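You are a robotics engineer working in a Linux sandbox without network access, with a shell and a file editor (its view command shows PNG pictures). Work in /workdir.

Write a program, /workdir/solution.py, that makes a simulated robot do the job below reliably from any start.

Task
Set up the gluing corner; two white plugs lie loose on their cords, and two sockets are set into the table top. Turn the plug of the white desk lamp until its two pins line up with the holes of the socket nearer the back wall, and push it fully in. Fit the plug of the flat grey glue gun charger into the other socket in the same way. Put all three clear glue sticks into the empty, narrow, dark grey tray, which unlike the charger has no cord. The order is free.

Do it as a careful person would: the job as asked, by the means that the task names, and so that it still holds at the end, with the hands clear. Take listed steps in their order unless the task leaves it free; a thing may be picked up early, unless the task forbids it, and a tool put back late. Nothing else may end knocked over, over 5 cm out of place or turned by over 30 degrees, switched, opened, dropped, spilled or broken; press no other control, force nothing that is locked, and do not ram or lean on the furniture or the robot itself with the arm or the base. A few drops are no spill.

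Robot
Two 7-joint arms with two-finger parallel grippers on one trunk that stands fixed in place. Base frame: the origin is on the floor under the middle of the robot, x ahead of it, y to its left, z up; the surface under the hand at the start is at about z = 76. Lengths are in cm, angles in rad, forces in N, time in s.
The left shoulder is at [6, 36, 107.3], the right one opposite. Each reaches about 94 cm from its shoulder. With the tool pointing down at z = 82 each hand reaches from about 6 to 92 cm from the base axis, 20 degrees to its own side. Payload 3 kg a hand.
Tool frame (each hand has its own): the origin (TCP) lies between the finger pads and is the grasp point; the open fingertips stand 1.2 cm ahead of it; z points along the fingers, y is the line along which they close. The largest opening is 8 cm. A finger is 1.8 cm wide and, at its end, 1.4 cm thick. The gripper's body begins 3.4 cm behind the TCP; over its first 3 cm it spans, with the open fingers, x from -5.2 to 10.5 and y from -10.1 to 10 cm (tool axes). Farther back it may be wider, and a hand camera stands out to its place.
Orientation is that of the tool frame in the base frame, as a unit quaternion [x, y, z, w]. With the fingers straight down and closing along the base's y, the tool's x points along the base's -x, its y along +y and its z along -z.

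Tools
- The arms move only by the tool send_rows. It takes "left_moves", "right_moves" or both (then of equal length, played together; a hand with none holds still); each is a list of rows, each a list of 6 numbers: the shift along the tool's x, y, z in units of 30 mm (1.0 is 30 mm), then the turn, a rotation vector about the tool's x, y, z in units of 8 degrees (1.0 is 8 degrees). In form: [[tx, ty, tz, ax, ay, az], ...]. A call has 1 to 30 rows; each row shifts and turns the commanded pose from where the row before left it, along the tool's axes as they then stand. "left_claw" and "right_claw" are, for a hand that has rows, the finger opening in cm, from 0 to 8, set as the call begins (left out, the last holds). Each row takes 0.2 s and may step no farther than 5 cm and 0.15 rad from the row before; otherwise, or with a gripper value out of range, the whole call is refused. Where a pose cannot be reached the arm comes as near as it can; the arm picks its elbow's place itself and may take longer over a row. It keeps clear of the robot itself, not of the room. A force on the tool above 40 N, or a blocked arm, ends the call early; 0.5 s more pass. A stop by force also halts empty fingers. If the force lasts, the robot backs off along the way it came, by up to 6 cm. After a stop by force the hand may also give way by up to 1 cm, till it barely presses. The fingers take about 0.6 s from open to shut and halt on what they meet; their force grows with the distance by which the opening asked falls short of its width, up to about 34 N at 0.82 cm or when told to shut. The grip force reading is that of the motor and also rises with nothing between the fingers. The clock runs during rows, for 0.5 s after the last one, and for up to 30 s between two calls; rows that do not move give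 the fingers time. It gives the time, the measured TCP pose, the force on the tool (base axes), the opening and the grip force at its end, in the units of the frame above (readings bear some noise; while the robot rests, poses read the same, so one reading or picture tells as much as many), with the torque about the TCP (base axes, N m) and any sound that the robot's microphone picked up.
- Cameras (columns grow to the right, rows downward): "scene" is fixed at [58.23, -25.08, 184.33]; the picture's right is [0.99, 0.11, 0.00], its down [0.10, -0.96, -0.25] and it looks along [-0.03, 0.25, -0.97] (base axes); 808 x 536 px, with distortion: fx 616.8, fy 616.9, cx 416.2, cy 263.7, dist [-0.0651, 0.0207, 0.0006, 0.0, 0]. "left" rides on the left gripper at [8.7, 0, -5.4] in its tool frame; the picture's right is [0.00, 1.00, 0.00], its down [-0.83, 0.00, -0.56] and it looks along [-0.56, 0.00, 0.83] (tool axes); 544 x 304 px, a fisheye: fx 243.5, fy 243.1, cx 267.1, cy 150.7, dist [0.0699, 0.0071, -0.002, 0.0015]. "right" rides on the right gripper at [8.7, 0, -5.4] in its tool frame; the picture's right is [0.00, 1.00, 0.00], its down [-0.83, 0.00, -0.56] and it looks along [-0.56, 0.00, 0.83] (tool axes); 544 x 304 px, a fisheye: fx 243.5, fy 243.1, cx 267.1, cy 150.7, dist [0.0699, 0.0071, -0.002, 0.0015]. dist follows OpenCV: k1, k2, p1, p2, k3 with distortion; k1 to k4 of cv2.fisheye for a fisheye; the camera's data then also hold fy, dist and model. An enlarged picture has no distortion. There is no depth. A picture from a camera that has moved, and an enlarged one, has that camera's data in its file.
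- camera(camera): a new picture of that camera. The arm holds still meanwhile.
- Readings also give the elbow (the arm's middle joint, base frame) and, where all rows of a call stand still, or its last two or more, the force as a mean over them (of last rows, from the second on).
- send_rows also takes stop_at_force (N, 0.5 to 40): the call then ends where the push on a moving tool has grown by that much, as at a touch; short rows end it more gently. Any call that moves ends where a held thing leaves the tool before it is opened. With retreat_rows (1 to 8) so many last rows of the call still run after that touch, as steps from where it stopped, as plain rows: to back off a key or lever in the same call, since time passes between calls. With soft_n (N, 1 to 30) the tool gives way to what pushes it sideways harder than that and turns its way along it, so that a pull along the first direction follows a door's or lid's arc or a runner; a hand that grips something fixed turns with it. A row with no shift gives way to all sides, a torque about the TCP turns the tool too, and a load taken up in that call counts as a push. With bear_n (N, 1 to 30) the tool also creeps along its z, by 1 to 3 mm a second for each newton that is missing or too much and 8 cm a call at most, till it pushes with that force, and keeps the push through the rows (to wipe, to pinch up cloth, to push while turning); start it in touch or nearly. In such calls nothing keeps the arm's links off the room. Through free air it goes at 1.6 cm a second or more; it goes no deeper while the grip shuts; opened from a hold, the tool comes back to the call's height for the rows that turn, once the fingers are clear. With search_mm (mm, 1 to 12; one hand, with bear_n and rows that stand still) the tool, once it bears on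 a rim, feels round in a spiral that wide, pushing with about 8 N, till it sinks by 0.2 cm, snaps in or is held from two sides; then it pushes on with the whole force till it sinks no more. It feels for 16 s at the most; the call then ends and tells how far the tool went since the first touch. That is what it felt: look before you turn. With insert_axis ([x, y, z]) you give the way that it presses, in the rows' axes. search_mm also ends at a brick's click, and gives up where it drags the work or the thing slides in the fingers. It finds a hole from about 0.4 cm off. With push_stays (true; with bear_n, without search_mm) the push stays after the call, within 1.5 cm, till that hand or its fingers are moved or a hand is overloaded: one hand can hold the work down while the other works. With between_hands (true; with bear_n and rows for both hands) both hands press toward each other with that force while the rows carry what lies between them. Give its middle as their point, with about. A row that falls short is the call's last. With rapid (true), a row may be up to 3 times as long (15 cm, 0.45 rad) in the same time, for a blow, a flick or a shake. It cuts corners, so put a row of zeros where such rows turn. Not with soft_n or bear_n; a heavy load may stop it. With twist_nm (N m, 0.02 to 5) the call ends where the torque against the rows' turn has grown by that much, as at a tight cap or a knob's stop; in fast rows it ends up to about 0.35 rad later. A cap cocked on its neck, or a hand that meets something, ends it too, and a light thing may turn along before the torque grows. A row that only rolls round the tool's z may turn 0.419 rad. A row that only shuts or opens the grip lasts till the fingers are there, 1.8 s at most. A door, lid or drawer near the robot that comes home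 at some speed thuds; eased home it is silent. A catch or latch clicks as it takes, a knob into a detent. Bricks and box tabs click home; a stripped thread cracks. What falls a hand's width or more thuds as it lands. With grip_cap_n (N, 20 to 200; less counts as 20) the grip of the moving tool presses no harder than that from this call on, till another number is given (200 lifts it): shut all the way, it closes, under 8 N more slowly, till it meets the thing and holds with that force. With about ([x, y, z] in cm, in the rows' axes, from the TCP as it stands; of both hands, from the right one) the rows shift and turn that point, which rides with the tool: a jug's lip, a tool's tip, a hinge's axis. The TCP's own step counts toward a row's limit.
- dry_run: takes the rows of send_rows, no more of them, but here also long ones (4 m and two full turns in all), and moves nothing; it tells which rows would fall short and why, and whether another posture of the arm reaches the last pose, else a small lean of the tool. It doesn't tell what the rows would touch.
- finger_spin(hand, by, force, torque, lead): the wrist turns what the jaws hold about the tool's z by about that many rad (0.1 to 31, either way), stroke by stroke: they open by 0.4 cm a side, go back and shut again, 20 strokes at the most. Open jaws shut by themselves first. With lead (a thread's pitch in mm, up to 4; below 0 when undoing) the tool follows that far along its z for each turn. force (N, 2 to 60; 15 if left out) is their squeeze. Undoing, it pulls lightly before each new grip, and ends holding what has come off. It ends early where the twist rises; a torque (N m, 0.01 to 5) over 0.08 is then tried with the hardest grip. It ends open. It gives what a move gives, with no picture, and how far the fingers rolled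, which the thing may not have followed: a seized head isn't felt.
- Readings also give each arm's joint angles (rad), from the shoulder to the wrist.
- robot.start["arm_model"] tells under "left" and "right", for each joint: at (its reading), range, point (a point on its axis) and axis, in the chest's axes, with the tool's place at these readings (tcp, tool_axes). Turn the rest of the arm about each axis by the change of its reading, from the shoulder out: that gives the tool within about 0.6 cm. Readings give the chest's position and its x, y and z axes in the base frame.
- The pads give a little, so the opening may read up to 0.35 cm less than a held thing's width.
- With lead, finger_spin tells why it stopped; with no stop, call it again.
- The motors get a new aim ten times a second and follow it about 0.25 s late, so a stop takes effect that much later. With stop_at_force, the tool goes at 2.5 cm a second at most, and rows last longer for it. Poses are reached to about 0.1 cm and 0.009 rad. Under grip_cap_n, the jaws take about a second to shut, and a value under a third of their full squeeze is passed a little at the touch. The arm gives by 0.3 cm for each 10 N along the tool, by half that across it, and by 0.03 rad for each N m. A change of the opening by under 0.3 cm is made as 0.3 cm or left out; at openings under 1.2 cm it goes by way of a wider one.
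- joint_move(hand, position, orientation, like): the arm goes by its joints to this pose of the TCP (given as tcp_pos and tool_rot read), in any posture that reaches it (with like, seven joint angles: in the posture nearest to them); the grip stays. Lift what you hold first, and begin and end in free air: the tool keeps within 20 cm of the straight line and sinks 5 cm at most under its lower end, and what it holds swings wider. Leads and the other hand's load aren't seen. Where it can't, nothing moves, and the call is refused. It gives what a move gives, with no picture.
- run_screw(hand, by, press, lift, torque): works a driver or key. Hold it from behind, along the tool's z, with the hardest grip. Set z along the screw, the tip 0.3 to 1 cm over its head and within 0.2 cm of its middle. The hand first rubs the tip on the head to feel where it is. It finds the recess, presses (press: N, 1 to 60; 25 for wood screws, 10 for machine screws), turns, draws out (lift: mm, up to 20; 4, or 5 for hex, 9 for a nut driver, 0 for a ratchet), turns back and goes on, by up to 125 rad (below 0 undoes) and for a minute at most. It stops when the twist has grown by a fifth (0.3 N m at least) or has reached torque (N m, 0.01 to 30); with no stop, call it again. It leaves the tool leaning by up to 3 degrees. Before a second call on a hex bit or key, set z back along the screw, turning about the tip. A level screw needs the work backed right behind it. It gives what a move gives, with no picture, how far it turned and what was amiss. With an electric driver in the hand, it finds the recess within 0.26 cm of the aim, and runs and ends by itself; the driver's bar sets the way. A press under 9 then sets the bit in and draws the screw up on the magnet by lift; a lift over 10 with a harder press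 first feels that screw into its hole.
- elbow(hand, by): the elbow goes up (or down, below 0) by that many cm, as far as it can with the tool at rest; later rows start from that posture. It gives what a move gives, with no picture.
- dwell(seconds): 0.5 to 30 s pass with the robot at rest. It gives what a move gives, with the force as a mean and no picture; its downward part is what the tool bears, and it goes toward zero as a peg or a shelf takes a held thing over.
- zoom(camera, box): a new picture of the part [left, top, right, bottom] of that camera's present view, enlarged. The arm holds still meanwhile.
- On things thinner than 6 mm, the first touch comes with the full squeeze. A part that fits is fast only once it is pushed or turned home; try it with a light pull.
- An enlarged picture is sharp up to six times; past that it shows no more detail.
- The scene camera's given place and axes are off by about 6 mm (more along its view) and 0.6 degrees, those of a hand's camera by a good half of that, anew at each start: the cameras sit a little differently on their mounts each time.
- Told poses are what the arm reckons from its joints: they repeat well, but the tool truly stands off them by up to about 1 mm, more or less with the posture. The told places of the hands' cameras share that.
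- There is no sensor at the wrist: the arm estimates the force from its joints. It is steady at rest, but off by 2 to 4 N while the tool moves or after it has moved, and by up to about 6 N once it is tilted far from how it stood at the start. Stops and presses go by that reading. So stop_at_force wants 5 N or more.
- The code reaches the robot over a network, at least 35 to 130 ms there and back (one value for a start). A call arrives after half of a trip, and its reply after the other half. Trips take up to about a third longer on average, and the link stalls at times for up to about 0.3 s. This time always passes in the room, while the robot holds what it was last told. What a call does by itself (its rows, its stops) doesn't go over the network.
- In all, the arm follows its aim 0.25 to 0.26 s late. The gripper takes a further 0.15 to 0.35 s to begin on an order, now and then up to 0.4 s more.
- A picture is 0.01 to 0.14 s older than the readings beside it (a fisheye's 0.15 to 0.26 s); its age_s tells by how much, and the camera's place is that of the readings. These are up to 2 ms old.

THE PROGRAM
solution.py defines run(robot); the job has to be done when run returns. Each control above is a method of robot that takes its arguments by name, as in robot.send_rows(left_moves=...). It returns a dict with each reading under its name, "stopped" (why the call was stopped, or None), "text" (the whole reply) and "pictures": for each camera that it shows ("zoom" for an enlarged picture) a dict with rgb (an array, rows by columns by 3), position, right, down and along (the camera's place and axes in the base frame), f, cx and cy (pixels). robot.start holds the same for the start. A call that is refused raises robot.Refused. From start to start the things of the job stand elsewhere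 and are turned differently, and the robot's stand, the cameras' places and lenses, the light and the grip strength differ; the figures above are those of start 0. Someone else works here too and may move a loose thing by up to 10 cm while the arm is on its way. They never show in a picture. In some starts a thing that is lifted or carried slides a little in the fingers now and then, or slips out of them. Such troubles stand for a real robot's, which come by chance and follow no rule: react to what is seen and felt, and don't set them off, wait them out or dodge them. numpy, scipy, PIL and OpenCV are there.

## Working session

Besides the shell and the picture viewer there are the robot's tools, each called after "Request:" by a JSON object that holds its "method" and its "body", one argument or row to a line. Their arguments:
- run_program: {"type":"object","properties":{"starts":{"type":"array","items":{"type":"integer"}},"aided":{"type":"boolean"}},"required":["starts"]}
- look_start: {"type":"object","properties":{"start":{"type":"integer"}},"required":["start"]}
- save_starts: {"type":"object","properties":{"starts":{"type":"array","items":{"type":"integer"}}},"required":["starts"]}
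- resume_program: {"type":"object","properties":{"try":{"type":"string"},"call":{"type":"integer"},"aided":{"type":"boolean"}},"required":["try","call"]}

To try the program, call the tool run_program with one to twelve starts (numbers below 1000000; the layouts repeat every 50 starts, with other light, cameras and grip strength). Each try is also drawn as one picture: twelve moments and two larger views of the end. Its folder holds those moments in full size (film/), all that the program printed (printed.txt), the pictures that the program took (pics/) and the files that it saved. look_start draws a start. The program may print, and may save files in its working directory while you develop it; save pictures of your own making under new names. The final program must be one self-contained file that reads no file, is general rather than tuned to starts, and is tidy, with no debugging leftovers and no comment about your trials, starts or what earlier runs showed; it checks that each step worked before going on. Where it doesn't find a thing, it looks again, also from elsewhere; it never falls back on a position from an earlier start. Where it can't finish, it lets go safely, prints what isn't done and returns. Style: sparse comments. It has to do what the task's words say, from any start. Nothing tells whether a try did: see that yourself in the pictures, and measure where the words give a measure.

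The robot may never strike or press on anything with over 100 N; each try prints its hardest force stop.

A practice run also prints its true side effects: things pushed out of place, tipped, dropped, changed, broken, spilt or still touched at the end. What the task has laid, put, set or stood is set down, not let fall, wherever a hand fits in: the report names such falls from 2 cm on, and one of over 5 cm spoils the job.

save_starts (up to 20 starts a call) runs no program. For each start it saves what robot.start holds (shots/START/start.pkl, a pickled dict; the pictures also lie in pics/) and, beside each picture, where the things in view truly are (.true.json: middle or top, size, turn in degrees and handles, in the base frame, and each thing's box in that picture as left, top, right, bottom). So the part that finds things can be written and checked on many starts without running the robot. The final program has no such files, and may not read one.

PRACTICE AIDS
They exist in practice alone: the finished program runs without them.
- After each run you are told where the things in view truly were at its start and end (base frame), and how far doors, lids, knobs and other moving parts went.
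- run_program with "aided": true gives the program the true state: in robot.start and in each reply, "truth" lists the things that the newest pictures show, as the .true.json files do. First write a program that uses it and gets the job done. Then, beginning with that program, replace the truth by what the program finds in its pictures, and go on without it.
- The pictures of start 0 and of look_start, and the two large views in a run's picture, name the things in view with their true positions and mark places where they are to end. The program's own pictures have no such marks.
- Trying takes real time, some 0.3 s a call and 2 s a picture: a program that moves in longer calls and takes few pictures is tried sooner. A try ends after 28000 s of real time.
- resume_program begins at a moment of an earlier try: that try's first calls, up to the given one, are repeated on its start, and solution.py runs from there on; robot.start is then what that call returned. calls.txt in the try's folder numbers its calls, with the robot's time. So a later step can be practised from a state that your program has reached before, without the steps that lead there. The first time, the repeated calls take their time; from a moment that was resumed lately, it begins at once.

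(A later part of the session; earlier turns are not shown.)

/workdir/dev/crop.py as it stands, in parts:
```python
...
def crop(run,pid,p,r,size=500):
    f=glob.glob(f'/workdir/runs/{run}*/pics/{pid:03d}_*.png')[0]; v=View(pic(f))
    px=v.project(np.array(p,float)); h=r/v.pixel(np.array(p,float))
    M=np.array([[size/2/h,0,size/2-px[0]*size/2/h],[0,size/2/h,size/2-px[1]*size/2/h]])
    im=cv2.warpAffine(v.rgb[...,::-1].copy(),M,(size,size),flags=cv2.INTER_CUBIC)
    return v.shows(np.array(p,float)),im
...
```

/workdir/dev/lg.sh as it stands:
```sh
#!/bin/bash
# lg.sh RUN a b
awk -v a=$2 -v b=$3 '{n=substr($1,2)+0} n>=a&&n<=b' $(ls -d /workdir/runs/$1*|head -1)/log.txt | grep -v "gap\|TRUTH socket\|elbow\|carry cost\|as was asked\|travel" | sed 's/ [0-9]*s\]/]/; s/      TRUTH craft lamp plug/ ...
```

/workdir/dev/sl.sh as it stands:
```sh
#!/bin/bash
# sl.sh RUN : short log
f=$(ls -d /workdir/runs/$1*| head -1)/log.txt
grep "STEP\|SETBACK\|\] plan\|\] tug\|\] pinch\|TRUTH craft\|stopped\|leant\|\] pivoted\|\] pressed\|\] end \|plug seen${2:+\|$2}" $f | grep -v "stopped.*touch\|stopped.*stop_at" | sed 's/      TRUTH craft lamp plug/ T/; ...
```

Request:
{"method": "run_program", "body": {
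  "starts": [651,652,656,661,662,669,672,675],
  "aided": true
}}

```text
start 651: the program ran to its end; ended at 281 s after 108 calls; force stops 0; side effects: none; picture: runs/071_start651/film.png
truly, at the start (base frame, cm): glue gun charger plug middle [60.4, -2.7, 78.1], turned -10.0 degrees; socket middle [79.6, -22.7, 75.8], turned -131.0 degrees; craft lamp plug middle [95.3, -23.3, 78.1], turned -178.0 degrees; socket middle [94.3, -35.6, 75.8], turned -131.0 degrees; hot glue stick middle [81.7, 26.7, 76.3], turned 104.0 degrees; glue stick tray top [68.2, 33.5, 76.2], turned -127.0 degrees; hot glue stick middle [55.3, -4.5, 76.3], turned 150.0 degrees; hot glue stick middle [58.1, 24.1, 76.3], turned -74.0 degrees; polishing cloth middle [54.0, -48.4, 88.3], its own corners [[53.0, -30.1, 88.3], [36.2, -48.5, 88.3], [54.7, -65.7, 88.3], [71.5, -47.2, 88.4]], 100% lying open; glue gun charger cord middle [66.7, -7.5, 77.1]; spray paint button middle [78.0, -51.9, 104.4], slid to -0.0 (shut 0.0, open 0.2); silver spray paint middle [78.0, -51.9, 95.8], turned -131.0 degrees; glue stick tray middle [68.2, 33.5, 76.9], turned -127.0 degrees; glue gun charger middle [81.7, -6.6, 77.0], turned 171.0 degrees; spray bottle middle [68.0, -61.7, 101.5], turned -131.0 degrees
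truly, at the end (base frame, cm): glue gun charger plug middle [79.6, -22.7, 77.2], turned 49.0 degrees; socket middle [79.6, -22.7, 75.8], turned -131.0 degrees; craft lamp plug middle [95.3, -23.3, 78.1], turned -178.0 degrees; socket middle [94.3, -35.6, 75.8], turned -131.0 degrees; hot glue stick middle [81.7, 26.7, 76.3], turned 104.0 degrees; glue stick tray top [68.2, 33.5, 76.2], turned -127.0 degrees; hot glue stick middle [55.3, -4.5, 76.3], turned 150.0 degrees; hot glue stick middle [58.1, 24.1, 76.3], turned -74.0 degrees; polishing cloth middle [54.0, -48.4, 88.3], its own corners [[53.0, -30.1, 88.3], [36.2, -48.5, 88.3], [54.7, -65.7, 88.3], [71.5, -47.2, 88.4]], 100% lying open; spray bottle middle [68.0, -61.7, 101.5], turned -131.0 degrees; thread spool middle [56.0, -75.8, 98.6], turned 29.0 degrees; top craft chest drawer middle [43.0, -63.8, 74.9], slid to 0.0 (shut 0.0, open 34.3); second left findings cabinet drawer middle [58.1, -77.6, 105.5], slid to 0.0 (shut 0.0, open 12.5); thread spool middle [56.0, -75.8, 91.3], turned -131.0 degrees; third left findings cabinet drawer middle [58.1, -77.6, 98.2], slid to 0.0 (shut 0.0, open 12.5); acrylic ice crystal middle [49.7, -83.0, 104.5], turned 6.0 degrees
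truly, parts that move: spray paint button slides from 0 (shut) to 2 (open) mm: -0 at the start, -0 to -0 on the way, -0 at the end; lamp key slides from 0 (shut) to 2 (open) mm: -0 at the start, -0 to -0 on the way, -0 at the end; top craft chest drawer slides from 0 (shut) to 343 (open) mm: 0 at the start, 0 to 0 on the way, 0 at the end; second left findings cabinet drawer slides from 0 (shut) to 125 (open) mm: 0 at the start, 0 to 0 on the way, 0 at the end; third left findings cabinet drawer slides from 0 (shut) to 125 (open) mm: 0 at the start, 0 to 0 on the way, 0 at the end
Setback (lamp): the cord cannot be reached
Setback (lamp): the cord cannot be reached
Setback (lamp): the cord cannot be reached
Setback (lamp): the cord cannot be reached
Setback (lamp): the cord cannot be reached
Setback (lamp): the cord cannot be reached
Not done: the lamp's plug is not in its socket

start 652: the program ran to its end; ended at 273 s after 134 calls; force stops 0; side effects: task lamp tipped; picture: runs/071_start652/film.png
truly, at the start (base frame, cm): glue gun charger plug middle [79.3, -26.6, 78.1], turned 95.0 degrees; socket middle [71.6, -22.1, 75.8], turned -97.0 degrees; craft lamp plug middle [92.2, -16.7, 78.1], turned -158.0 degrees; socket middle [90.9, -24.3, 75.8], turned -97.0 degrees; hot glue stick middle [29.6, 26.9, 76.3], turned 158.0 degrees; glue stick tray top [38.2, 4.5, 76.2], turned 117.0 degrees; hot glue stick middle [29.0, -8.4, 76.3], turned -57.0 degrees; hot glue stick middle [25.9, 5.3, 76.3], turned 130.0 degrees; silicone glue mat middle [60.3, 22.1, 76.1], turned -94.0 degrees; glue stick tray middle [38.2, 4.5, 76.9], turned 117.0 degrees; polishing cloth middle [65.0, -57.7, 88.3], its own corners [[53.8, -43.2, 88.3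], [50.5, -67.9, 88.3], [75.5, -71.6, 88.3], [78.8, -46.9, 88.4]], 100% lying open; lamp arm middle [87.8, 23.0, 117.2], turned to -60.0 degrees (shut -60.0, open 60.0); spray paint button middle [86.8, -47.0, 104.4], slid to -0.0 (shut 0.0, open 0.2); silver spray paint middle [86.8, -47.0, 95.8], turned -97.0 degrees; lamp key middle [86.1, 1.4, 78.0], slid to -0.0 (shut 0.0, open 0.2); spray bottle trigger middle [84.6, -57.2, 110.5], turned to -0.0 degrees (shut 0.0, open 20.0)
truly, at the end (base frame, cm): glue gun charger plug middle [71.6, -22.1, 77.2], turned 83.0 degrees; socket middle [71.6, -22.1, 75.8], turned -97.0 degrees; craft lamp plug middle [69.5, -25.6, 82.1], turned 72.0 degrees; socket middle [90.9, -24.3, 75.8], turned -97.0 degrees; hot glue stick middle [29.6, 26.9, 76.3], turned 158.0 degrees; glue stick tray top [38.2, 4.5, 76.2], turned 117.0 degrees; hot glue stick middle [29.0, -8.4, 76.3], turned -57.0 degrees; hot glue stick middle [25.9, 5.3, 76.3], turned 130.0 degrees; glue gun switch middle [42.7, 49.4, 89.1], slid to 0.0 (shut 0.0, open 0.7); craft lamp cord middle [68.7, -23.6, 87.0]; craft lamp middle [85.9, -2.6, 93.6], turned -129.0 degrees; lamp key middle [74.3, -12.7, 83.2], slid to -0.0 (shut 0.0, open 0.2); cordless glue gun middle [42.3, 45.6, 82.4], turned -97.0 degrees; glue gun charger cord middle [76.4, -19.8, 77.4]; glue gun charger middle [69.8, -7.8, 77.0], turned -72.0 degrees; spray paint button middle [86.8, -47.0, 104.4], slid to -0.0 (shut 0.0, open 0.2)
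truly, parts that move: lamp arm turns from -60 (shut) to 60 (open) degrees: -60 at the start, -60 to -60 on the way, -60 at the end; spray paint button slides from 0 (shut) to 2 (open) mm: -0 at the start, -0 to -0 on the way, -0 at the end; lamp key slides from 0 (shut) to 2 (open) mm: -0 at the start, -0 to -0 on the way, -0 at the end; spray bottle trigger turns from 0 (shut) to 20 (open) degrees: -0 at the start, -0 to -0 on the way, -0 at the end; glue gun trigger slides from 0 (shut) to 8 (open) mm: -0 at the start, -0 to -0 on the way, -0 at the end; glue gun switch slides from 0 (shut) to 7 (open) mm: 0 at the start, 0 to 0 on the way, 0 at the end
Setback (lamp): the thing cannot be carried there in this grasp
Not done: the lamp's plug is not in its socket

start 656: the program ran to its end; ended at 214 s after 113 calls; force stops 0; side effects: none; picture: runs/071_start656/film.png
truly, at the start (base frame, cm): glue gun charger plug middle [79.1, -17.3, 78.1], turned 24.0 degrees; socket middle [75.4, -27.5, 75.8], turned -130.0 degrees; craft lamp plug middle [86.2, -32.1, 77.8], turned 141.0 degrees; socket middle [90.3, -40.0, 75.8], turned -130.0 degrees; hot glue stick middle [65.7, 36.4, 76.3], turned -117.0 degrees; glue stick tray top [61.9, 8.4, 76.2], turned -120.0 degrees; hot glue stick middle [65.8, -3.7, 76.3], turned -127.0 degrees; hot glue stick middle [52.7, 19.0, 76.3], turned 93.0 degrees; glue stick tray middle [61.9, 8.4, 76.9], turned -120.0 degrees; polishing cloth middle [50.3, -53.6, 88.3], its own corners [[48.9, -35.4, 88.3], [32.5, -54.2, 88.3], [51.4, -71.0, 88.3], [67.8, -52.1, 88.4]], 100% lying open; spray paint button middle [74.3, -56.6, 104.4], slid to -0.0 (shut 0.0, open 0.2); silver spray paint middle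 [74.3, -56.6, 95.8], turned -130.0 degrees; spray bottle trigger middle [66.9, -63.9, 110.5], turned to -0.0 degrees (shut 0.0, open 20.0); glue gun charger cord middle [85.1, -25.6, 78.4]; spray bottle middle [64.5, -66.7, 101.5], turned -130.0 degrees
truly, at the end (base frame, cm): glue gun charger plug middle [75.3, -27.5, 77.2], turned -130.0 degrees; socket middle [75.4, -27.5, 75.8], turned -130.0 degrees; craft lamp plug middle [90.3, -40.0, 77.2], turned -130.0 degrees; socket middle [90.3, -40.0, 75.8], turned -130.0 degrees; hot glue stick middle [65.7, 36.4, 76.3], turned -117.0 degrees; glue stick tray top [61.9, 8.4, 76.2], turned -120.0 degrees; hot glue stick middle [65.8, -3.7, 76.3], turned -127.0 degrees; hot glue stick middle [52.7, 19.0, 76.3], turned 93.0 degrees; polishing cloth middle [50.3, -53.6, 88.3], its own corners [[48.9, -35.4, 88.3], [32.5, -54.2, 88.3], [51.4, -71.0, 88.3], [67.8, -52.1, 88.4]], 100% lying open; spray bottle trigger middle [66.9, -63.9, 110.5], turned to -0.0 degrees (shut 0.0, open 20.0); spray paint button middle [74.3, -56.6, 104.4], slid to -0.0 (shut 0.0, open 0.2); spray bottle middle [64.5, -66.7, 101.5], turned -130.0 degrees; silver spray paint middle [74.3, -56.6, 95.8], turned -130.0 degrees
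truly, parts that move: spray paint button slides from 0 (shut) to 2 (open) mm: -0 at the start, -0 to -0 on the way, -0 at the end; spray bottle trigger turns from 0 (shut) to 20 (open) degrees: -0 at the start, -0 to -0 on the way, -0 at the end; top craft chest drawer slides from 0 (shut) to 343 (open) mm: 0 at the start, 0 to 0 on the way, 0 at the end; second left findings cabinet drawer slides from 0 (shut) to 125 (open) mm: 0 at the start, 0 to 0 on the way, 0 at the end; top left findings cabinet drawer slides from 0 (shut) to 125 (open) mm: 0 at the start, 0 to 0 on the way, 0 at the end; lamp key slides from 0 (shut) to 2 (open) mm: -0 at the start, -0 to -0 on the way, -0 at the end
Setback (lamp): the plug is not squarely in the fingers

start 661: the program ran to its end; ended at 337 s after 172 calls; force stops 0; side effects: none; picture: runs/071_start661/film.png
truly, at the start (base frame, cm): glue gun charger plug middle [88.6, -23.1, 78.1], turned 55.0 degrees; socket middle [75.1, -31.7, 75.8], turned -140.0 degrees; craft lamp plug middle [97.7, -38.5, 78.1], turned 105.0 degrees; socket middle [87.7, -46.6, 75.8], turned -140.0 degrees; hot glue stick middle [92.6, 29.8, 76.3], turned 141.0 degrees; glue stick tray top [77.4, 14.1, 76.2], turned 21.0 degrees; hot glue stick middle [66.1, 5.1, 76.3], turned -159.0 degrees; hot glue stick middle [74.8, 32.3, 76.3], turned -51.0 degrees; polishing cloth middle [46.0, -53.2, 88.3], its own corners [[47.7, -34.9, 88.3], [28.4, -50.7, 88.3], [44.1, -70.4, 88.3], [63.4, -54.7, 88.4]], 100% lying open; spray paint button middle [69.1, -60.3, 104.4], slid to -0.0 (shut 0.0, open 0.2); glue stick tray middle [77.4, 14.1, 76.9], turned 21.0 degrees; silver spray paint middle [69.1, -60.3, 95.8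], turned -140.0 degrees; spray bottle trigger middle [60.6, -66.1, 110.5], turned to -0.0 degrees (shut 0.0, open 20.0); glue gun charger middle [78.7, -40.5, 77.1], turned 52.0 degrees; spray bottle middle [57.7, -68.5, 101.5], turned -140.0 degrees
truly, at the end (base frame, cm): glue gun charger plug middle [75.1, -31.7, 77.2], turned -140.0 degrees; socket middle [75.1, -31.7, 75.8], turned -140.0 degrees; craft lamp plug middle [87.7, -46.6, 77.2], turned 40.0 degrees; socket middle [87.7, -46.6, 75.8], turned -140.0 degrees; hot glue stick middle [92.6, 29.8, 76.3], turned 141.0 degrees; glue stick tray top [77.4, 14.1, 76.2], turned 21.0 degrees; hot glue stick middle [66.1, 5.1, 76.3], turned -159.0 degrees; hot glue stick middle [74.8, 32.3, 76.3], turned -51.0 degrees; polishing cloth middle [46.0, -53.2, 88.3], its own corners [[47.7, -34.9, 88.3], [28.4, -50.7, 88.3], [44.1, -70.4, 88.3], [63.4, -54.7, 88.4]], 100% lying open; spray bottle trigger middle [60.6, -66.1, 110.5], turned to -0.0 degrees (shut 0.0, open 20.0); spray paint button middle [69.1, -60.3, 104.4], slid to -0.0 (shut 0.0, open 0.2); spray bottle middle [57.7, -68.5, 101.5], turned -140.0 degrees; silver spray paint middle [69.1, -60.3, 95.8], turned -140.0 degrees
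truly, parts that move: spray paint button slides from 0 (shut) to 2 (open) mm: -0 at the start, -0 to -0 on the way, -0 at the end; spray bottle trigger turns from 0 (shut) to 20 (open) degrees: -0 at the start, -0 to -0 on the way, -0 at the end; third left findings cabinet drawer slides from 0 (shut) to 125 (open) mm: 0 at the start, 0 to 0 on the way, 0 at the end; top craft chest drawer slides from 0 (shut) to 343 (open) mm: 0 at the start, 0 to 0 on the way, 0 at the end; bottom left findings cabinet drawer slides from 0 (shut) to 125 (open) mm: 0 at the start, 0 to 0 on the way, 0 at the end; lamp key slides from 0 (shut) to 2 (open) mm: -0 at the start, -0 to -0 on the way, -0 at the end
Setback (lamp): the thing cannot be carried there in this grasp

start 662: the program ran to its end; ended at 221 s after 124 calls; force stops 0; side effects: none; picture: runs/071_start662/film.png
truly, at the start (base frame, cm): glue gun charger plug middle [55.8, -25.7, 78.1], turned -24.0 degrees; socket middle [76.0, -22.3, 75.8], turned -94.0 degrees; craft lamp plug middle [91.5, -10.9, 78.1], turned -58.0 degrees; socket middle [95.5, -23.8, 75.8], turned -94.0 degrees; hot glue stick middle [32.7, 11.8, 76.3], turned 53.0 degrees; glue stick tray top [38.5, -1.6, 76.2], turned 64.0 degrees; hot glue stick middle [47.7, -15.9, 76.3], turned -33.0 degrees; hot glue stick middle [32.1, 22.5, 76.3], turned -177.0 degrees; glue gun charger cord middle [56.9, -26.6, 76.9]; silicone glue mat middle [62.9, 21.4, 76.1], turned -92.0 degrees; lamp arm middle [90.3, 23.4, 117.2], turned to -60.0 degrees (shut -60.0, open 60.0); glue gun charger middle [65.1, -14.7, 77.0], turned -128.0 degrees; polishing cloth middle [71.0, -58.2, 88.3], its own corners [[59.2, -44.2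, 88.3], [56.9, -69.0, 88.3], [82.0, -71.6, 88.3], [84.3, -46.8, 88.4]], 100% lying open; spray paint button middle [92.2, -46.6, 104.4], slid to -0.0 (shut 0.0, open 0.2); glue gun switch middle [44.2, 47.9, 89.1], slid to 0.0 (shut 0.0, open 0.7); silver spray paint middle [92.2, -46.6, 95.8], turned -94.0 degrees
truly, at the end (base frame, cm): glue gun charger plug middle [76.0, -22.3, 77.2], turned 86.0 degrees; socket middle [76.0, -22.3, 75.8], turned -94.0 degrees; craft lamp plug middle [95.5, -23.7, 77.2], turned -94.0 degrees; socket middle [95.5, -23.8, 75.8], turned -94.0 degrees; hot glue stick middle [32.7, 11.8, 76.3], turned 53.0 degrees; glue stick tray top [38.5, -1.6, 76.2], turned 64.0 degrees; hot glue stick middle [47.7, -15.9, 76.3], turned -33.0 degrees; hot glue stick middle [32.1, 22.5, 76.3], turned -177.0 degrees; glue gun switch middle [44.2, 47.9, 89.1], slid to 0.0 (shut 0.0, open 0.7); glue gun trigger middle [44.1, 46.0, 83.6], slid to -0.0 (shut 0.0, open 0.8); cordless glue gun middle [43.9, 44.1, 82.4], turned -94.0 degrees; polishing cloth middle [71.0, -58.2, 88.3], its own corners [[59.2, -44.2, 88.3], [56.9, -69.0, 88.3], [82.0, -71.6, 88.3], [84.3, -46.8, 88.4]], 100% lying open; jewelled butterfly candle holder middle [66.8, 55.9, 77.8], turned 150.0 degrees; large rhinestone sheet middle [66.1, 65.7, 76.0], turned -77.0 degrees
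truly, parts that move: lamp arm turns from -60 (shut) to 60 (open) degrees: -60 at the start, -60 to -60 on the way, -60 at the end; spray paint button slides from 0 (shut) to 2 (open) mm: -0 at the start, -0 to -0 on the way, -0 at the end; glue gun switch slides from 0 (shut) to 7 (open) mm: 0 at the start, 0 to 0 on the way, 0 at the end; lamp key slides from 0 (shut) to 2 (open) mm: -0 at the start, -0 to -0 on the way, -0 at the end; glue gun trigger slides from 0 (shut) to 8 (open) mm: -0 at the start, -0 to -0 on the way, -0 at the end
Setback (charger): the thing slipped out

start 669: the program ran to its end; ended at 282 s after 162 calls; force stops 0; side effects: none; picture: runs/071_start669/film.png
truly, at the start (base frame, cm): glue gun charger plug middle [77.1, -20.3, 78.1], turned -79.0 degrees; socket middle [69.0, -33.1, 75.8], turned -129.0 degrees; craft lamp plug middle [81.5, -34.3, 78.1], turned -68.0 degrees; socket middle [84.2, -45.3, 75.8], turned -129.0 degrees; hot glue stick middle [63.6, 14.2, 76.3], turned 28.0 degrees; glue stick tray top [51.5, 18.5, 76.2], turned -44.0 degrees; hot glue stick middle [30.8, -1.8, 76.3], turned 85.0 degrees; hot glue stick middle [55.8, 29.4, 76.3], turned 104.0 degrees; glue stick tray middle [51.5, 18.5, 76.9], turned -44.0 degrees; polishing cloth middle [44.6, -59.8, 88.3], its own corners [[42.7, -41.6, 88.3], [26.8, -60.8, 88.3], [46.1, -77.1, 88.3], [62.0, -57.9, 88.4]], 100% lying open; silver spray paint middle [68.7, -62.3, 95.8], turned -129.0 degrees; glue gun charger cord middle [69.5, -17.5, 77.0]; craft lamp cord middle [82.8, -34.1, 77.2]; spray bottle middle [59.1, -72.6, 101.5], turned -129.0 degrees; glue gun charger middle [63.5, -6.0, 77.0], turned -89.0 degrees;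 silicone glue mat middle [82.9, 10.3, 76.1], turned -126.0 degrees
truly, at the end (base frame, cm): glue gun charger plug middle [69.0, -33.1, 77.2], turned -129.0 degrees; socket middle [69.0, -33.1, 75.8], turned -129.0 degrees; craft lamp plug middle [84.2, -45.3, 77.2], turned -129.0 degrees; socket middle [84.2, -45.3, 75.8], turned -129.0 degrees; hot glue stick middle [63.6, 14.2, 76.3], turned 28.0 degrees; glue stick tray top [51.5, 18.5, 76.2], turned -44.0 degrees; hot glue stick middle [30.8, -1.8, 76.3], turned 85.0 degrees; hot glue stick middle [55.8, 29.4, 76.3], turned 104.0 degrees; polishing cloth middle [44.6, -59.8, 88.3], its own corners [[42.7, -41.6, 88.3], [26.8, -60.8, 88.3], [46.1, -77.1, 88.3], [62.0, -57.9, 88.4]], 100% lying open; glue gun charger cord middle [64.6, -25.8, 77.0]; silver spray paint middle [68.7, -62.3, 95.8], turned -129.0 degrees; glue stick tray middle [51.5, 18.5, 76.9], turned -44.0 degrees; glue gun charger middle [63.7, -12.9, 77.0], turned -108.0 degrees; spray bottle middle [59.1, -72.6, 101.5], turned -129.0 degrees
truly, parts that move: lamp key slides from 0 (shut) to 2 (open) mm: -0 at the start, -0 to -0 on the way, -0 at the end; top craft chest drawer slides from 0 (shut) to 343 (open) mm: 0 at the start, 0 to 0 on the way, 0 at the end
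Setback (lamp): the plug stands on its cord

start 672: the program ran to its end; ended at 194 s after 109 calls; force stops 0; side effects: none; picture: runs/071_start672/film.png
truly, at the start (base frame, cm): glue gun charger plug middle [50.2, -22.5, 78.1], turned 65.0 degrees; socket middle [71.7, -30.0, 75.8], turned -93.0 degrees; craft lamp plug middle [80.7, -24.4, 78.1], turned 146.0 degrees; socket middle [91.1, -31.0, 75.8], turned -93.0 degrees; hot glue stick middle [38.8, 2.5, 76.3], turned -140.0 degrees; glue stick tray top [41.7, -10.9, 76.2], turned -88.0 degrees; hot glue stick middle [41.2, -20.8, 76.3], turned -169.0 degrees; hot glue stick middle [32.3, -10.7, 76.3], turned -70.0 degrees; silicone glue mat middle [57.7, 13.4, 76.1], turned -91.0 degrees; polishing cloth middle [67.4, -65.9, 88.3], its own corners [[55.3, -52.2, 88.3], [53.5, -77.1, 88.3], [78.7, -79.1, 88.3], [80.4, -54.3, 88.4]], 100% lying open; glue stick tray middle [41.7, -10.9, 76.9], turned -88.0 degrees; glue gun charger middle [59.6, -11.3, 77.0], turned -93.0 degrees; glue gun charger cord middle [58.3, -23.2, 77.2]; glue gun trigger middle [38.3, 37.6, 83.6], slid to -0.0 (shut 0.0, open 0.8); silver spray paint middle [88.4, -53.9, 95.8], turned -93.0 degrees; lamp arm middle [85.0, 16.0, 117.2], turned to -60.0 degrees (shut -60.0, open 60.0)
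truly, at the end (base frame, cm): glue gun charger plug middle [71.6, -30.0, 77.2], turned 87.0 degrees; socket middle [71.7, -30.0, 75.8], turned -93.0 degrees; craft lamp plug middle [91.1, -31.0, 77.2], turned -93.0 degrees; socket middle [91.1, -31.0, 75.8], turned -93.0 degrees; hot glue stick middle [38.8, 2.5, 76.3], turned -140.0 degrees; glue stick tray top [41.7, -10.9, 76.2], turned -88.0 degrees; hot glue stick middle [41.2, -20.8, 76.3], turned -169.0 degrees; hot glue stick middle [32.3, -10.7, 76.3], turned -70.0 degrees; glue gun trigger middle [38.3, 37.6, 83.6], slid to -0.0 (shut 0.0, open 0.8); cordless glue gun middle [38.2, 35.8, 82.4], turned -93.0 degrees; jewelled butterfly candle holder middle [60.8, 48.0, 77.8], turned 151.0 degrees; large rhinestone sheet middle [59.9, 57.8, 76.0], turned -76.0 degrees; tweezers middle [56.6, 65.9, 76.5], turned 4.0 degrees; tweezers leg middle [55.9, 66.4, 76.4], turned to -0.0 degrees (shut 0.0, open 4.0); wax gem picker middle [58.0, 69.4, 76.3], turned -7.0 degrees; polishing cloth middle [67.4, -65.9, 88.3], its own corners [[55.3, -52.2, 88.3], [53.5, -77.1, 88.3], [78.7, -79.1, 88.3], [80.4, -54.3, 88.4]], 100% lying open
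truly, parts that move: glue gun trigger slides from 0 (shut) to 8 (open) mm: -0 at the start, -0 to -0 on the way, -0 at the end; lamp arm turns from -60 (shut) to 60 (open) degrees: -60 at the start, -60 to -60 on the way, -60 at the end; lamp key slides from 0 (shut) to 2 (open) mm: -0 at the start, -0 to -0 on the way, -0 at the end; tweezers leg turns from 0 (shut) to 4 (open) degrees: -0 at the start, -0 to -0 on the way, -0 at the end; glue gun switch slides from 0 (shut) to 7 (open) mm: 0 at the start, 0 to 0 on the way, 0 at the end

start 675: the program ran to its end; ended at 163 s after 99 calls; force stops 0; side effects: none; picture: runs/071_start675/film.png
truly, at the start (base frame, cm): glue gun charger plug middle [68.3, -11.9, 78.1], turned -104.0 degrees; socket middle [73.1, -29.3, 75.8], turned -92.0 degrees; craft lamp plug middle [88.2, -18.5, 78.1], turned -127.0 degrees; socket middle [92.6, -30.1, 75.8], turned -92.0 degrees; hot glue stick middle [26.0, 19.7, 76.3], turned -77.0 degrees; glue stick tray top [39.8, -6.6, 76.2], turned -163.0 degrees; hot glue stick middle [26.2, -13.9, 76.3], turned 70.0 degrees; hot glue stick middle [25.5, -2.8, 76.3], turned 17.0 degrees; glue stick tray middle [39.8, -6.6, 76.9], turned -163.0 degrees; silicone glue mat middle [58.5, 13.9, 76.1], turned -90.0 degrees; glue gun charger middle [60.8, -10.8, 77.0], turned -92.0 degrees; glue gun charger cord middle [63.9, -16.0, 78.3]; polishing cloth middle [69.3, -65.4, 88.3], its own corners [[57.0, -51.8, 88.3], [55.6, -76.7, 88.3], [80.8, -78.4, 88.3], [82.2, -53.5, 88.4]], 100% lying open; lamp arm middle [85.8, 16.8, 117.2], turned to -60.0 degrees (shut -60.0, open 60.0); cordless glue gun middle [38.7, 35.9, 82.4], turned -92.0 degrees
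truly, at the end (base frame, cm): glue gun charger plug middle [73.1, -29.3, 77.2], turned -92.0 degrees; socket middle [73.1, -29.3, 75.8], turned -92.0 degrees; craft lamp plug middle [92.6, -30.1, 77.2], turned -92.0 degrees; socket middle [92.6, -30.1, 75.8], turned -92.0 degrees; hot glue stick middle [26.0, 19.7, 76.3], turned -77.0 degrees; glue stick tray top [39.8, -6.6, 76.2], turned -163.0 degrees; hot glue stick middle [26.2, -13.9, 76.3], turned 70.0 degrees; hot glue stick middle [25.5, -2.8, 76.3], turned 17.0 degrees; cordless glue gun middle [38.7, 35.9, 82.4], turned -92.0 degrees; jewelled butterfly candle holder middle [61.1, 48.5, 77.8], turned 152.0 degrees; large rhinestone sheet middle [60.1, 58.3, 76.0], turned -75.0 degrees; tweezers middle [56.7, 66.3, 76.5], turned 5.0 degrees; polishing cloth middle [69.3, -65.4, 88.3], its own corners [[57.0, -51.8, 88.3], [55.6, -76.7, 88.3], [80.8, -78.4, 88.3], [82.2, -53.5, 88.4]], 100% lying open; tweezers leg middle [56.0, 66.8, 76.4], turned to -0.0 degrees (shut 0.0, open 4.0); wax gem picker middle [58.1, 69.8, 76.3], turned -6.0 degrees; glue gun charger cord middle [68.6, -34.1, 77.7]
truly, parts that move: lamp arm turns from -60 (shut) to 60 (open) degrees: -60 at the start, -60 to -60 on the way, -60 at the end; spray paint button slides from 0 (shut) to 2 (open) mm: -0 at the start, -0 to -0 on the way, -0 at the end; lamp key slides from 0 (shut) to 2 (open) mm: -0 at the start, -0 to -0 on the way, -0 at the end; tweezers leg turns from 0 (shut) to 4 (open) degrees: -0 at the start, -0 to -0 on the way, -0 at the end; glue gun switch slides from 0 (shut) to 7 (open) mm: 0 at the start, 0 to 0 on the way, 0 at the end; glue gun trigger slides from 0 (shut) to 8 (open) mm: -0 at the start,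 -0 to -0 on the way, -0 at the end
```

```bash
cd /workdir; dev/sl.sh 071_start651 "ending" | head -30; echo; dev/sl.sh 052_start601 "ending" | grep -A14 "STEP lamp" | head -30; echo; dev/sl.sh 071_start652 "ending\|carry cost\|held \|gap" | tail -40
```

```text
[14]  T err [-0.02 -0.19 -0.02] z 78.10 yaw err -1.04 tilt 13.52 true 9
[14] STEP lamp
[14] ending -133 14.84 14.84 [-3.75 5.02] [-0.70 6.00 6.00]
[14] ending 47 2.25 2.25 [-3.75 5.02] [0.25 6.00 6.00]
[16] plug seen [0.42 -0.03 0.16] 0.55 10.59
[16]  T err [0.38 -0.17 0.13] z 78.10 yaw err -1.07 tilt 10.59 true 9
[16] SETBACK the cord cannot be reached
[22]  T err [-0.02 -0.20 -0.03] z 78.10 yaw err -1.17 tilt 13.53 true 9
[22] STEP charger
[22] ending 58 1.13 1.13 [-33.30 1.13] [0.00 0.00 0.00]
[22] ending -302 121.53 33.85 [-47.21 16.00] [-2.00 0.00 0.00]
[22] ending -122 51.87 37.49 [-35.95 9.50] [-2.00 0.00 0.00]
[22] ending 238 8.36 8.36 [-33.30 1.13] [0.00 0.00 0.00]
[22] plan 0.64 grasp [0.00 0.00 0.70] 0.00 skew 0.00 goal [-19.50 0.00 1.20] turn 58.38
[24] plug seen [-0.07 -0.14 0.21] 0.48 11.23
[24] plan 0.29 grasp [0.00 0.00 0.70] 0.00 skew 0.00 goal [-19.50 0.00 1.20] turn 58.23
[47] end 1.75 [7.02 2.36 3.61] True
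[57]  T err [-0.03 -0.20 -0.03] z 78.10 yaw err -1.10 tilt 13.44 true 9
[57] STEP lamp
[57] ending -133 14.84 14.84 [-3.75 5.02] [-0.70 6.00 6.00]
[57] ending 47 2.24 2.24 [-3.75 5.02] [0.25 6.00 6.00]
[59] plug seen [0.40 -0.05 0.26] 0.55 10.51
[59]  T err [0.36 -0.20 0.22] z 78.10 yaw err -1.16 tilt 10.51 true 9
[59] SETBACK the cord cannot be reached
[66]  T err [-0.02 -0.20 -0.03] z 78.10 yaw err -1.06 tilt 13.58 true 9
[66] STEP lamp
[66] ending -133 15.13 15.13 [-3.75 5.02] [-0.70 6.00 6.00]
[66] ending 47 2.35 2.35 [-3.75 5.02] [0.25 6.00 6.00]
[68] plug seen [0.49 -0.08 0.27] 0.55 10.29
[68]  T err [0.45 -0.22 0.24] z 78.10 yaw err -0.74 tilt 10.29 true 9

[67] STEP lamp
[67] ending -131 22.11 22.11 [-3.71 5.00] [0.00 0.00]
[67] ending 229 34.52 34.52 [-3.71 5.00] [0.00 0.00]
[67] ending 49 5.59 5.59 [-3.71 5.00] [0.00 0.00]
[67] plan 37.92 grasp [0.85 0.53 0.40] 52.00 skew 0.00 goal [-11.93 6.04 2.10] turn 30.00
[69] plug seen [-0.25 0.02 0.21] 0.56 6.34
[69]  T err [-0.19 -0.02 0.09] z 78.10 yaw err -0.99 tilt 6.34 true 9
[69] plan 35.85 grasp [0.85 0.53 0.40] 52.00 skew 0.00 goal [-12.13 5.89 2.18] turn 30.00
[87]  T err [0.08 -0.12 -0.07] z 78.10 yaw err -0.50 tilt 10.83 true 8
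[89] STEP lamp
[89] ending -146 20.65 20.65 [-5.72 4.37] [0.00 0.00]
[89] ending 214 29.58 29.58 [-5.72 4.37] [0.00 0.00]
[89] ending 34 2.22 2.22 [-5.72 4.37] [0.00 0.00]
[89] plan 49.80 grasp [0.85 -0.53 0.40] 20.00 skew 0.00 goal [-13.68 6.76 2.15] turn 60.00
[91] plug seen [-0.10 0.16 0.46] 0.56 8.16
[91]  T err [-0.01 0.09 0.38] z 78.10 yaw err 0.05 tilt 8.16 true 8
[93] plug seen [0.44 0.20 0.23] 0.54 9.10
[93]  T err [0.59 0.14 0.15] z 78.10 yaw err -0.96 tilt 9.10 true 8
[93] tug [-14.61 11.45 1.60] [-19.87 6.82 1.60] 9.69 128.00 0.00
[98] pinch 2.50 0.00
[100]     row 2  changed by as much as was asked; the commanded pose now l
[102] pinch 0.80 0.49
[104]     row 1  changed by as much as was asked; the commanded pose now l
[105] tugged 0.47
--
[119] STEP lamp
[119] ending -169 15.00 15.00 [-6.16 4.24] [0.00 0.00]
[119] ending 191 25.92 25.92 [-6.16 4.24] [0.00 0.00]
[119] ending 11 1.59 1.59 [-6.16 4.24] [0.00 0.00]
[119] plan 14.47 grasp [-0.00 -1.10 0.42] 25.00 skew 11.00 goal [-5.72 0.00 2.26] turn 10.70

[22] gap 3.61
[23] held [-0.13 -0.04 0.68] was [-0.14 -0.04 0.63] [0.31 -0.78 -0.54] 0.43
[24] gap 3.61
[25] held [-0.09 -0.05 0.67] was [-0.13 -0.04 0.68] [0.83 -0.14 0.17] 0.36
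[25] carry cost 0.00 0.26 turn -12.32
[27] gap 3.61
[28] held [-0.15 -0.04 0.68] was [-0.09 -0.05 0.67] [-1.36 0.79 0.20] 0.42
[29] gap 3.61
[30] held [-0.16 -0.04 0.71] was [-0.15 -0.04 0.68] [0.69 0.56 -0.36] 0.34
[35]     row 7  changed by as much as was asked; the commanded pose now l
[42] gap 3.61
[43] held [-0.10 -0.02 0.69] was [-0.16 -0.04 0.71] [-0.21 2.45 0.56] 0.40
[43] end 1.85 [8.98 1.58 -2.20] True
[57]  T err [-0.17 -0.03 0.20] z 78.10 yaw err -0.17 tilt 4.77 true 1
[57] STEP lamp
[57] ending -118 35.40 35.40 [0.13 3.91] [-0.62 6.00 6.00]
[57] ending 62 32.40 32.40 [0.13 3.91] [0.32 6.00 6.00]
[57] ending -298 37.30 37.30 [0.13 3.91] [-1.56 6.00 6.00]
[57] plan 15.75 grasp [0.00 0.00 0.40] 42.00 skew 0.00 goal [-8.68 6.77 2.20] turn 30.00
[59] plug seen [0.09 0.01 0.04] 0.39 3.69
[59]  T err [-0.01 0.06 0.24] z 78.10 yaw err -0.27 tilt 3.69 true 1
[59] plan 15.13 grasp [0.00 0.00 0.40] 42.00 skew 0.00 goal [-8.59 6.79 2.19] turn 30.00
[63] carry cost 13.03 0.20 turn 30.01
[80]  T err [-0.06 -0.03 0.11] z 77.90 yaw err 0.36 tilt 29.23 true 29
[80] STEP lamp
[80] ending -137 36.31 36.31 [-1.49 3.39] [-0.72 6.00 6.00]
[80] ending 43 32.14 32.14 [-1.49 3.39] [0.22 6.00 6.00]
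[80] plan 10.97 grasp [-0.00 -0.60 0.55] 51.00 skew 22.00 goal [0.26 -0.00 1.19] turn 42.78
[82] plug seen [0.07 0.08 -0.13] 0.38 31.35
[82]  T err [0.01 0.08 0.00] z 77.90 yaw err 0.38 tilt 31.35 true 29
[82] plan 13.64 grasp [-0.00 -1.10 0.42] 51.00 skew 22.00 goal [0.26 -0.00 1.19] turn 42.24
[85] gap 3.63
[86] held [0.48 -0.03 1.10] was [0.38 0.02 1.16] [-0.68 -2.53 1.39] 0.43
[86]  T err [-0.07 -0.01 0.12] z 77.90 yaw err 0.54 tilt 33.87 true 31
[87] gap 3.63
[88] held [0.40 0.02 1.13] was [0.48 -0.03 1.10] [-0.95 -1.86 -0.00] 0.40
[88]  T err [-0.14 -0.04 0.11] z 80.30 yaw err 0.22 tilt 35.73 true 31
[88] carry cost 1.80 63.03 turn 22.34
[89] carry cost 0.00 0.18 turn 1.84
[94] SETBACK the thing cannot be carried there in this grasp
```

View /workdir/runs/071_start652/film.png

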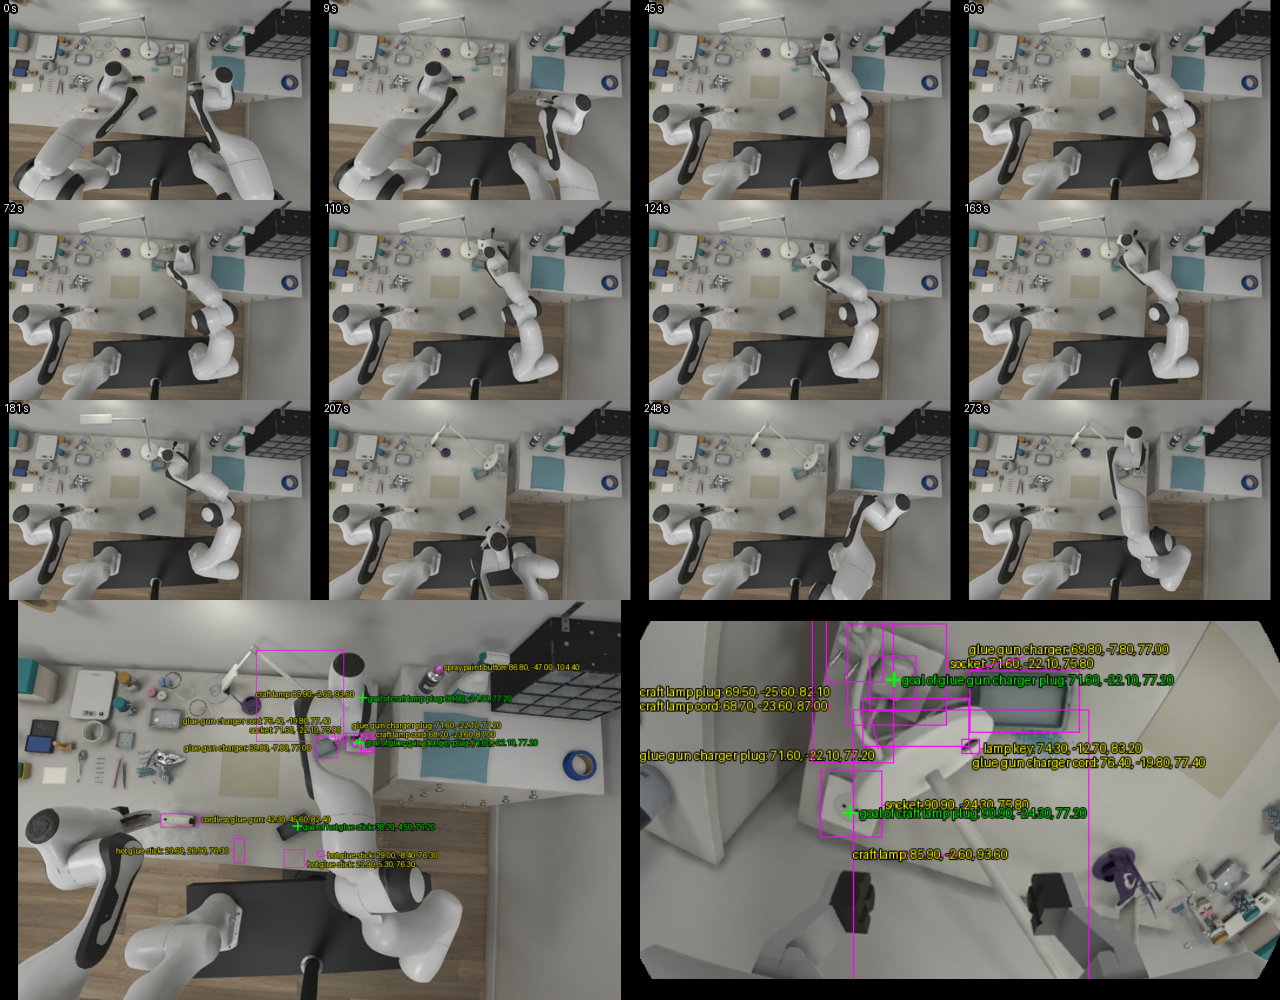

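```bash
cd /workdir && dev/lg.sh 071_start652 84 100 | cut -c1-220; sed -n 283,306p src/j_job.py; ls runs/071_start652/pics | tail -40 | tr '\n' ' '
```

```text
[86] held [0.48 -0.03 1.10] was [0.38 0.02 1.16] [-0.68 -2.53 1.39] 0.43
[86]  T err [-0.07 -0.01 0.12] z 77.90 yaw err 0.54 tilt 33.87 true 31
[88] held [0.40 0.02 1.13] was [0.48 -0.03 1.10] [-0.95 -1.86 -0.00] 0.40
[88]  T err [-0.14 -0.04 0.11] z 80.30 yaw err 0.22 tilt 35.73 true 31
[91] let go 3.63
[94] SETBACK the thing cannot be carried there in this grasp
        _, path = self.load.route(goals)
        self.load.carry(path, 2.5)
        self.load.arm.go(path[-1, :3], pace=0.3, stop_at_force=10)
        self.let_go()

    def put_back(self, goals=()):
        """Sets down what the hand holds, where it was picked up or at one of these places near there."""
        load, arm = self.load, self.load.arm
        arm.grip(0)
        if arm.gap < 0.25:
            return
        home = min(goals_at(load.pose, load.origin), key=lambda goal: abs(arm.joints[6] - load.wrist - goal.turn))
        least = min((goal.cost for goal in goals), default=0)
        goals = [Goal(goal, goal.cost - least, goal.turn + home.turn) for goal in goals]
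        if goals or norm(load.pose.centre - home.centre) > 0.5:
            try:
                return self.set_down([*goals, Goal(home, 20, home.turn)])
            except Setback:
                arm.go(arm.pose.centre + (home.centre - load.pose.centre)[2] * UP, pace=0.3, stop_at_force=10)
        self.let_go()

    def recover(self):
        """Puts back what a hand still holds, and lifts the hands off the table."""
        if self.load:
125_zoom.json 125_zoom.png 126_zoom.json 126_zoom.png 130_zoom.json 130_zoom.png 131_left.json 131_left.png 132_zoom.json 132_zoom.png 133_zoom.json 133_zoom.png 134_zoom.json 134_zoom.png 137_left.json 137_left.png 138_zoom.json 138_zoom.png 139_zoom.json 139_zoom.png 140_zoom.json 140_zoom.png 141_zoom.json 141_zoom.png 145_right.json 145_right.png 146_zoom.json 146_zoom.png 147_zoom.json 147_zoom.png 148_zoom.json 148_zoom.png 151_right.json 151_right.png 152_zoom.json 152_zoom.png 153_zoom.json 153_zoom.png 154_zoom.json 154_zoom.png 
```

```bash
cd /workdir && grep "^\[\(8[89]\|9[0-9]\|10[0-2]\) " runs/071_start652/log.txt | cut -c1-260; sed -n 90,102p runs/071_start652/calls.txt | cut -c1-160; ls runs/071_start652/film; python3 - <<'E'
import glob
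from PIL import Image
print([f.split('/')[-1] for f in sorted(glob.glob('/workdir/runs/071_start652/pics/*.png'))][25:50])
E
```

```text
[88 171s] held [0.40 0.02 1.13] was [0.48 -0.03 1.10] [-0.95 -1.86 -0.00] 0.40
[88 171s]       TRUTH craft lamp plug err [-0.14 -0.04 0.11] z 80.30 yaw err 0.22 tilt 35.73 true 31
[88 171s] carry cost 1.80 63.03 turn 22.34
[89 174s] carry cost 0.00 0.18 turn 1.84
[91 178s] let go 3.63
[94 182s] SETBACK the thing cannot be carried there in this grasp
[102 188s] lamps (((-25.60 0.00 -0.90) -20 0.35) ((-21.80 -19.00 11.10) -76 0.38))
90 176.2 s send_rows
91 177.8 s send_rows
92 179.8 s send_rows
93 180.8 s send_rows
94 182.1 s send_rows
95 188.0 s send_rows
96 188.1 s camera
97 188.1 s zoom
98 188.2 s zoom
99 188.3 s zoom
100 188.3 s zoom
101 188.4 s zoom
102 188.5 s zoom
00_0s.png
01_9s.png
02_45s.png
03_60s.png
04_72s.png
05_110s.png
06_124s.png
07_163s.png
08_181s.png
09_207s.png
10_248s.png
11_273s.png
['057_zoom.png', '058_zoom.png', '059_zoom.png', '060_zoom.png', '061_zoom.png', '062_zoom.png', '063_zoom.png', '064_zoom.png', '065_zoom.png', '068_zoom.png', '083_scene.png', '084_zoom.png', '085_zoom.png', '086_zoom.png', '087_zoom.png', '088_zoom.png', '089_zoom.png', '090_zoom.png', '091_zoom.png', '092_zoom.png', '095_zoom.png', '099_zoom.png', '102_zoom.png', '111_scene.png', '112_zoom.png']
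```

```bash
cd /workdir && python3 - <<'E'
from PIL import Image
d='runs/071_start652/'
ims=[Image.open(d+'pics/%s_zoom.png'%n).convert('RGB') for n in ('095','099','102')]
f=Image.open(d+'film/08_181s.png'); print(f.size)
ims.append(f.convert('RGB').crop((340,70,560,220)))
s=Image.open(d+'pics/111_scene.png').convert('RGB'); ims.append(s.crop((300,40,640,300)))
W=Image.new('RGB',(1500,1000))
for k,im in enumerate(ims):
    im=im.resize((500,int(500*im.size[1]/im.size[0]))) if k<3 else im.resize((740,int(740*im.size[1]/im.size[0])))
    W.paste(im,((k*500,0) if k<3 else ((k-3)*750,500)))
W.save('dev/a.png')
E
```

```text
(640, 400)
```

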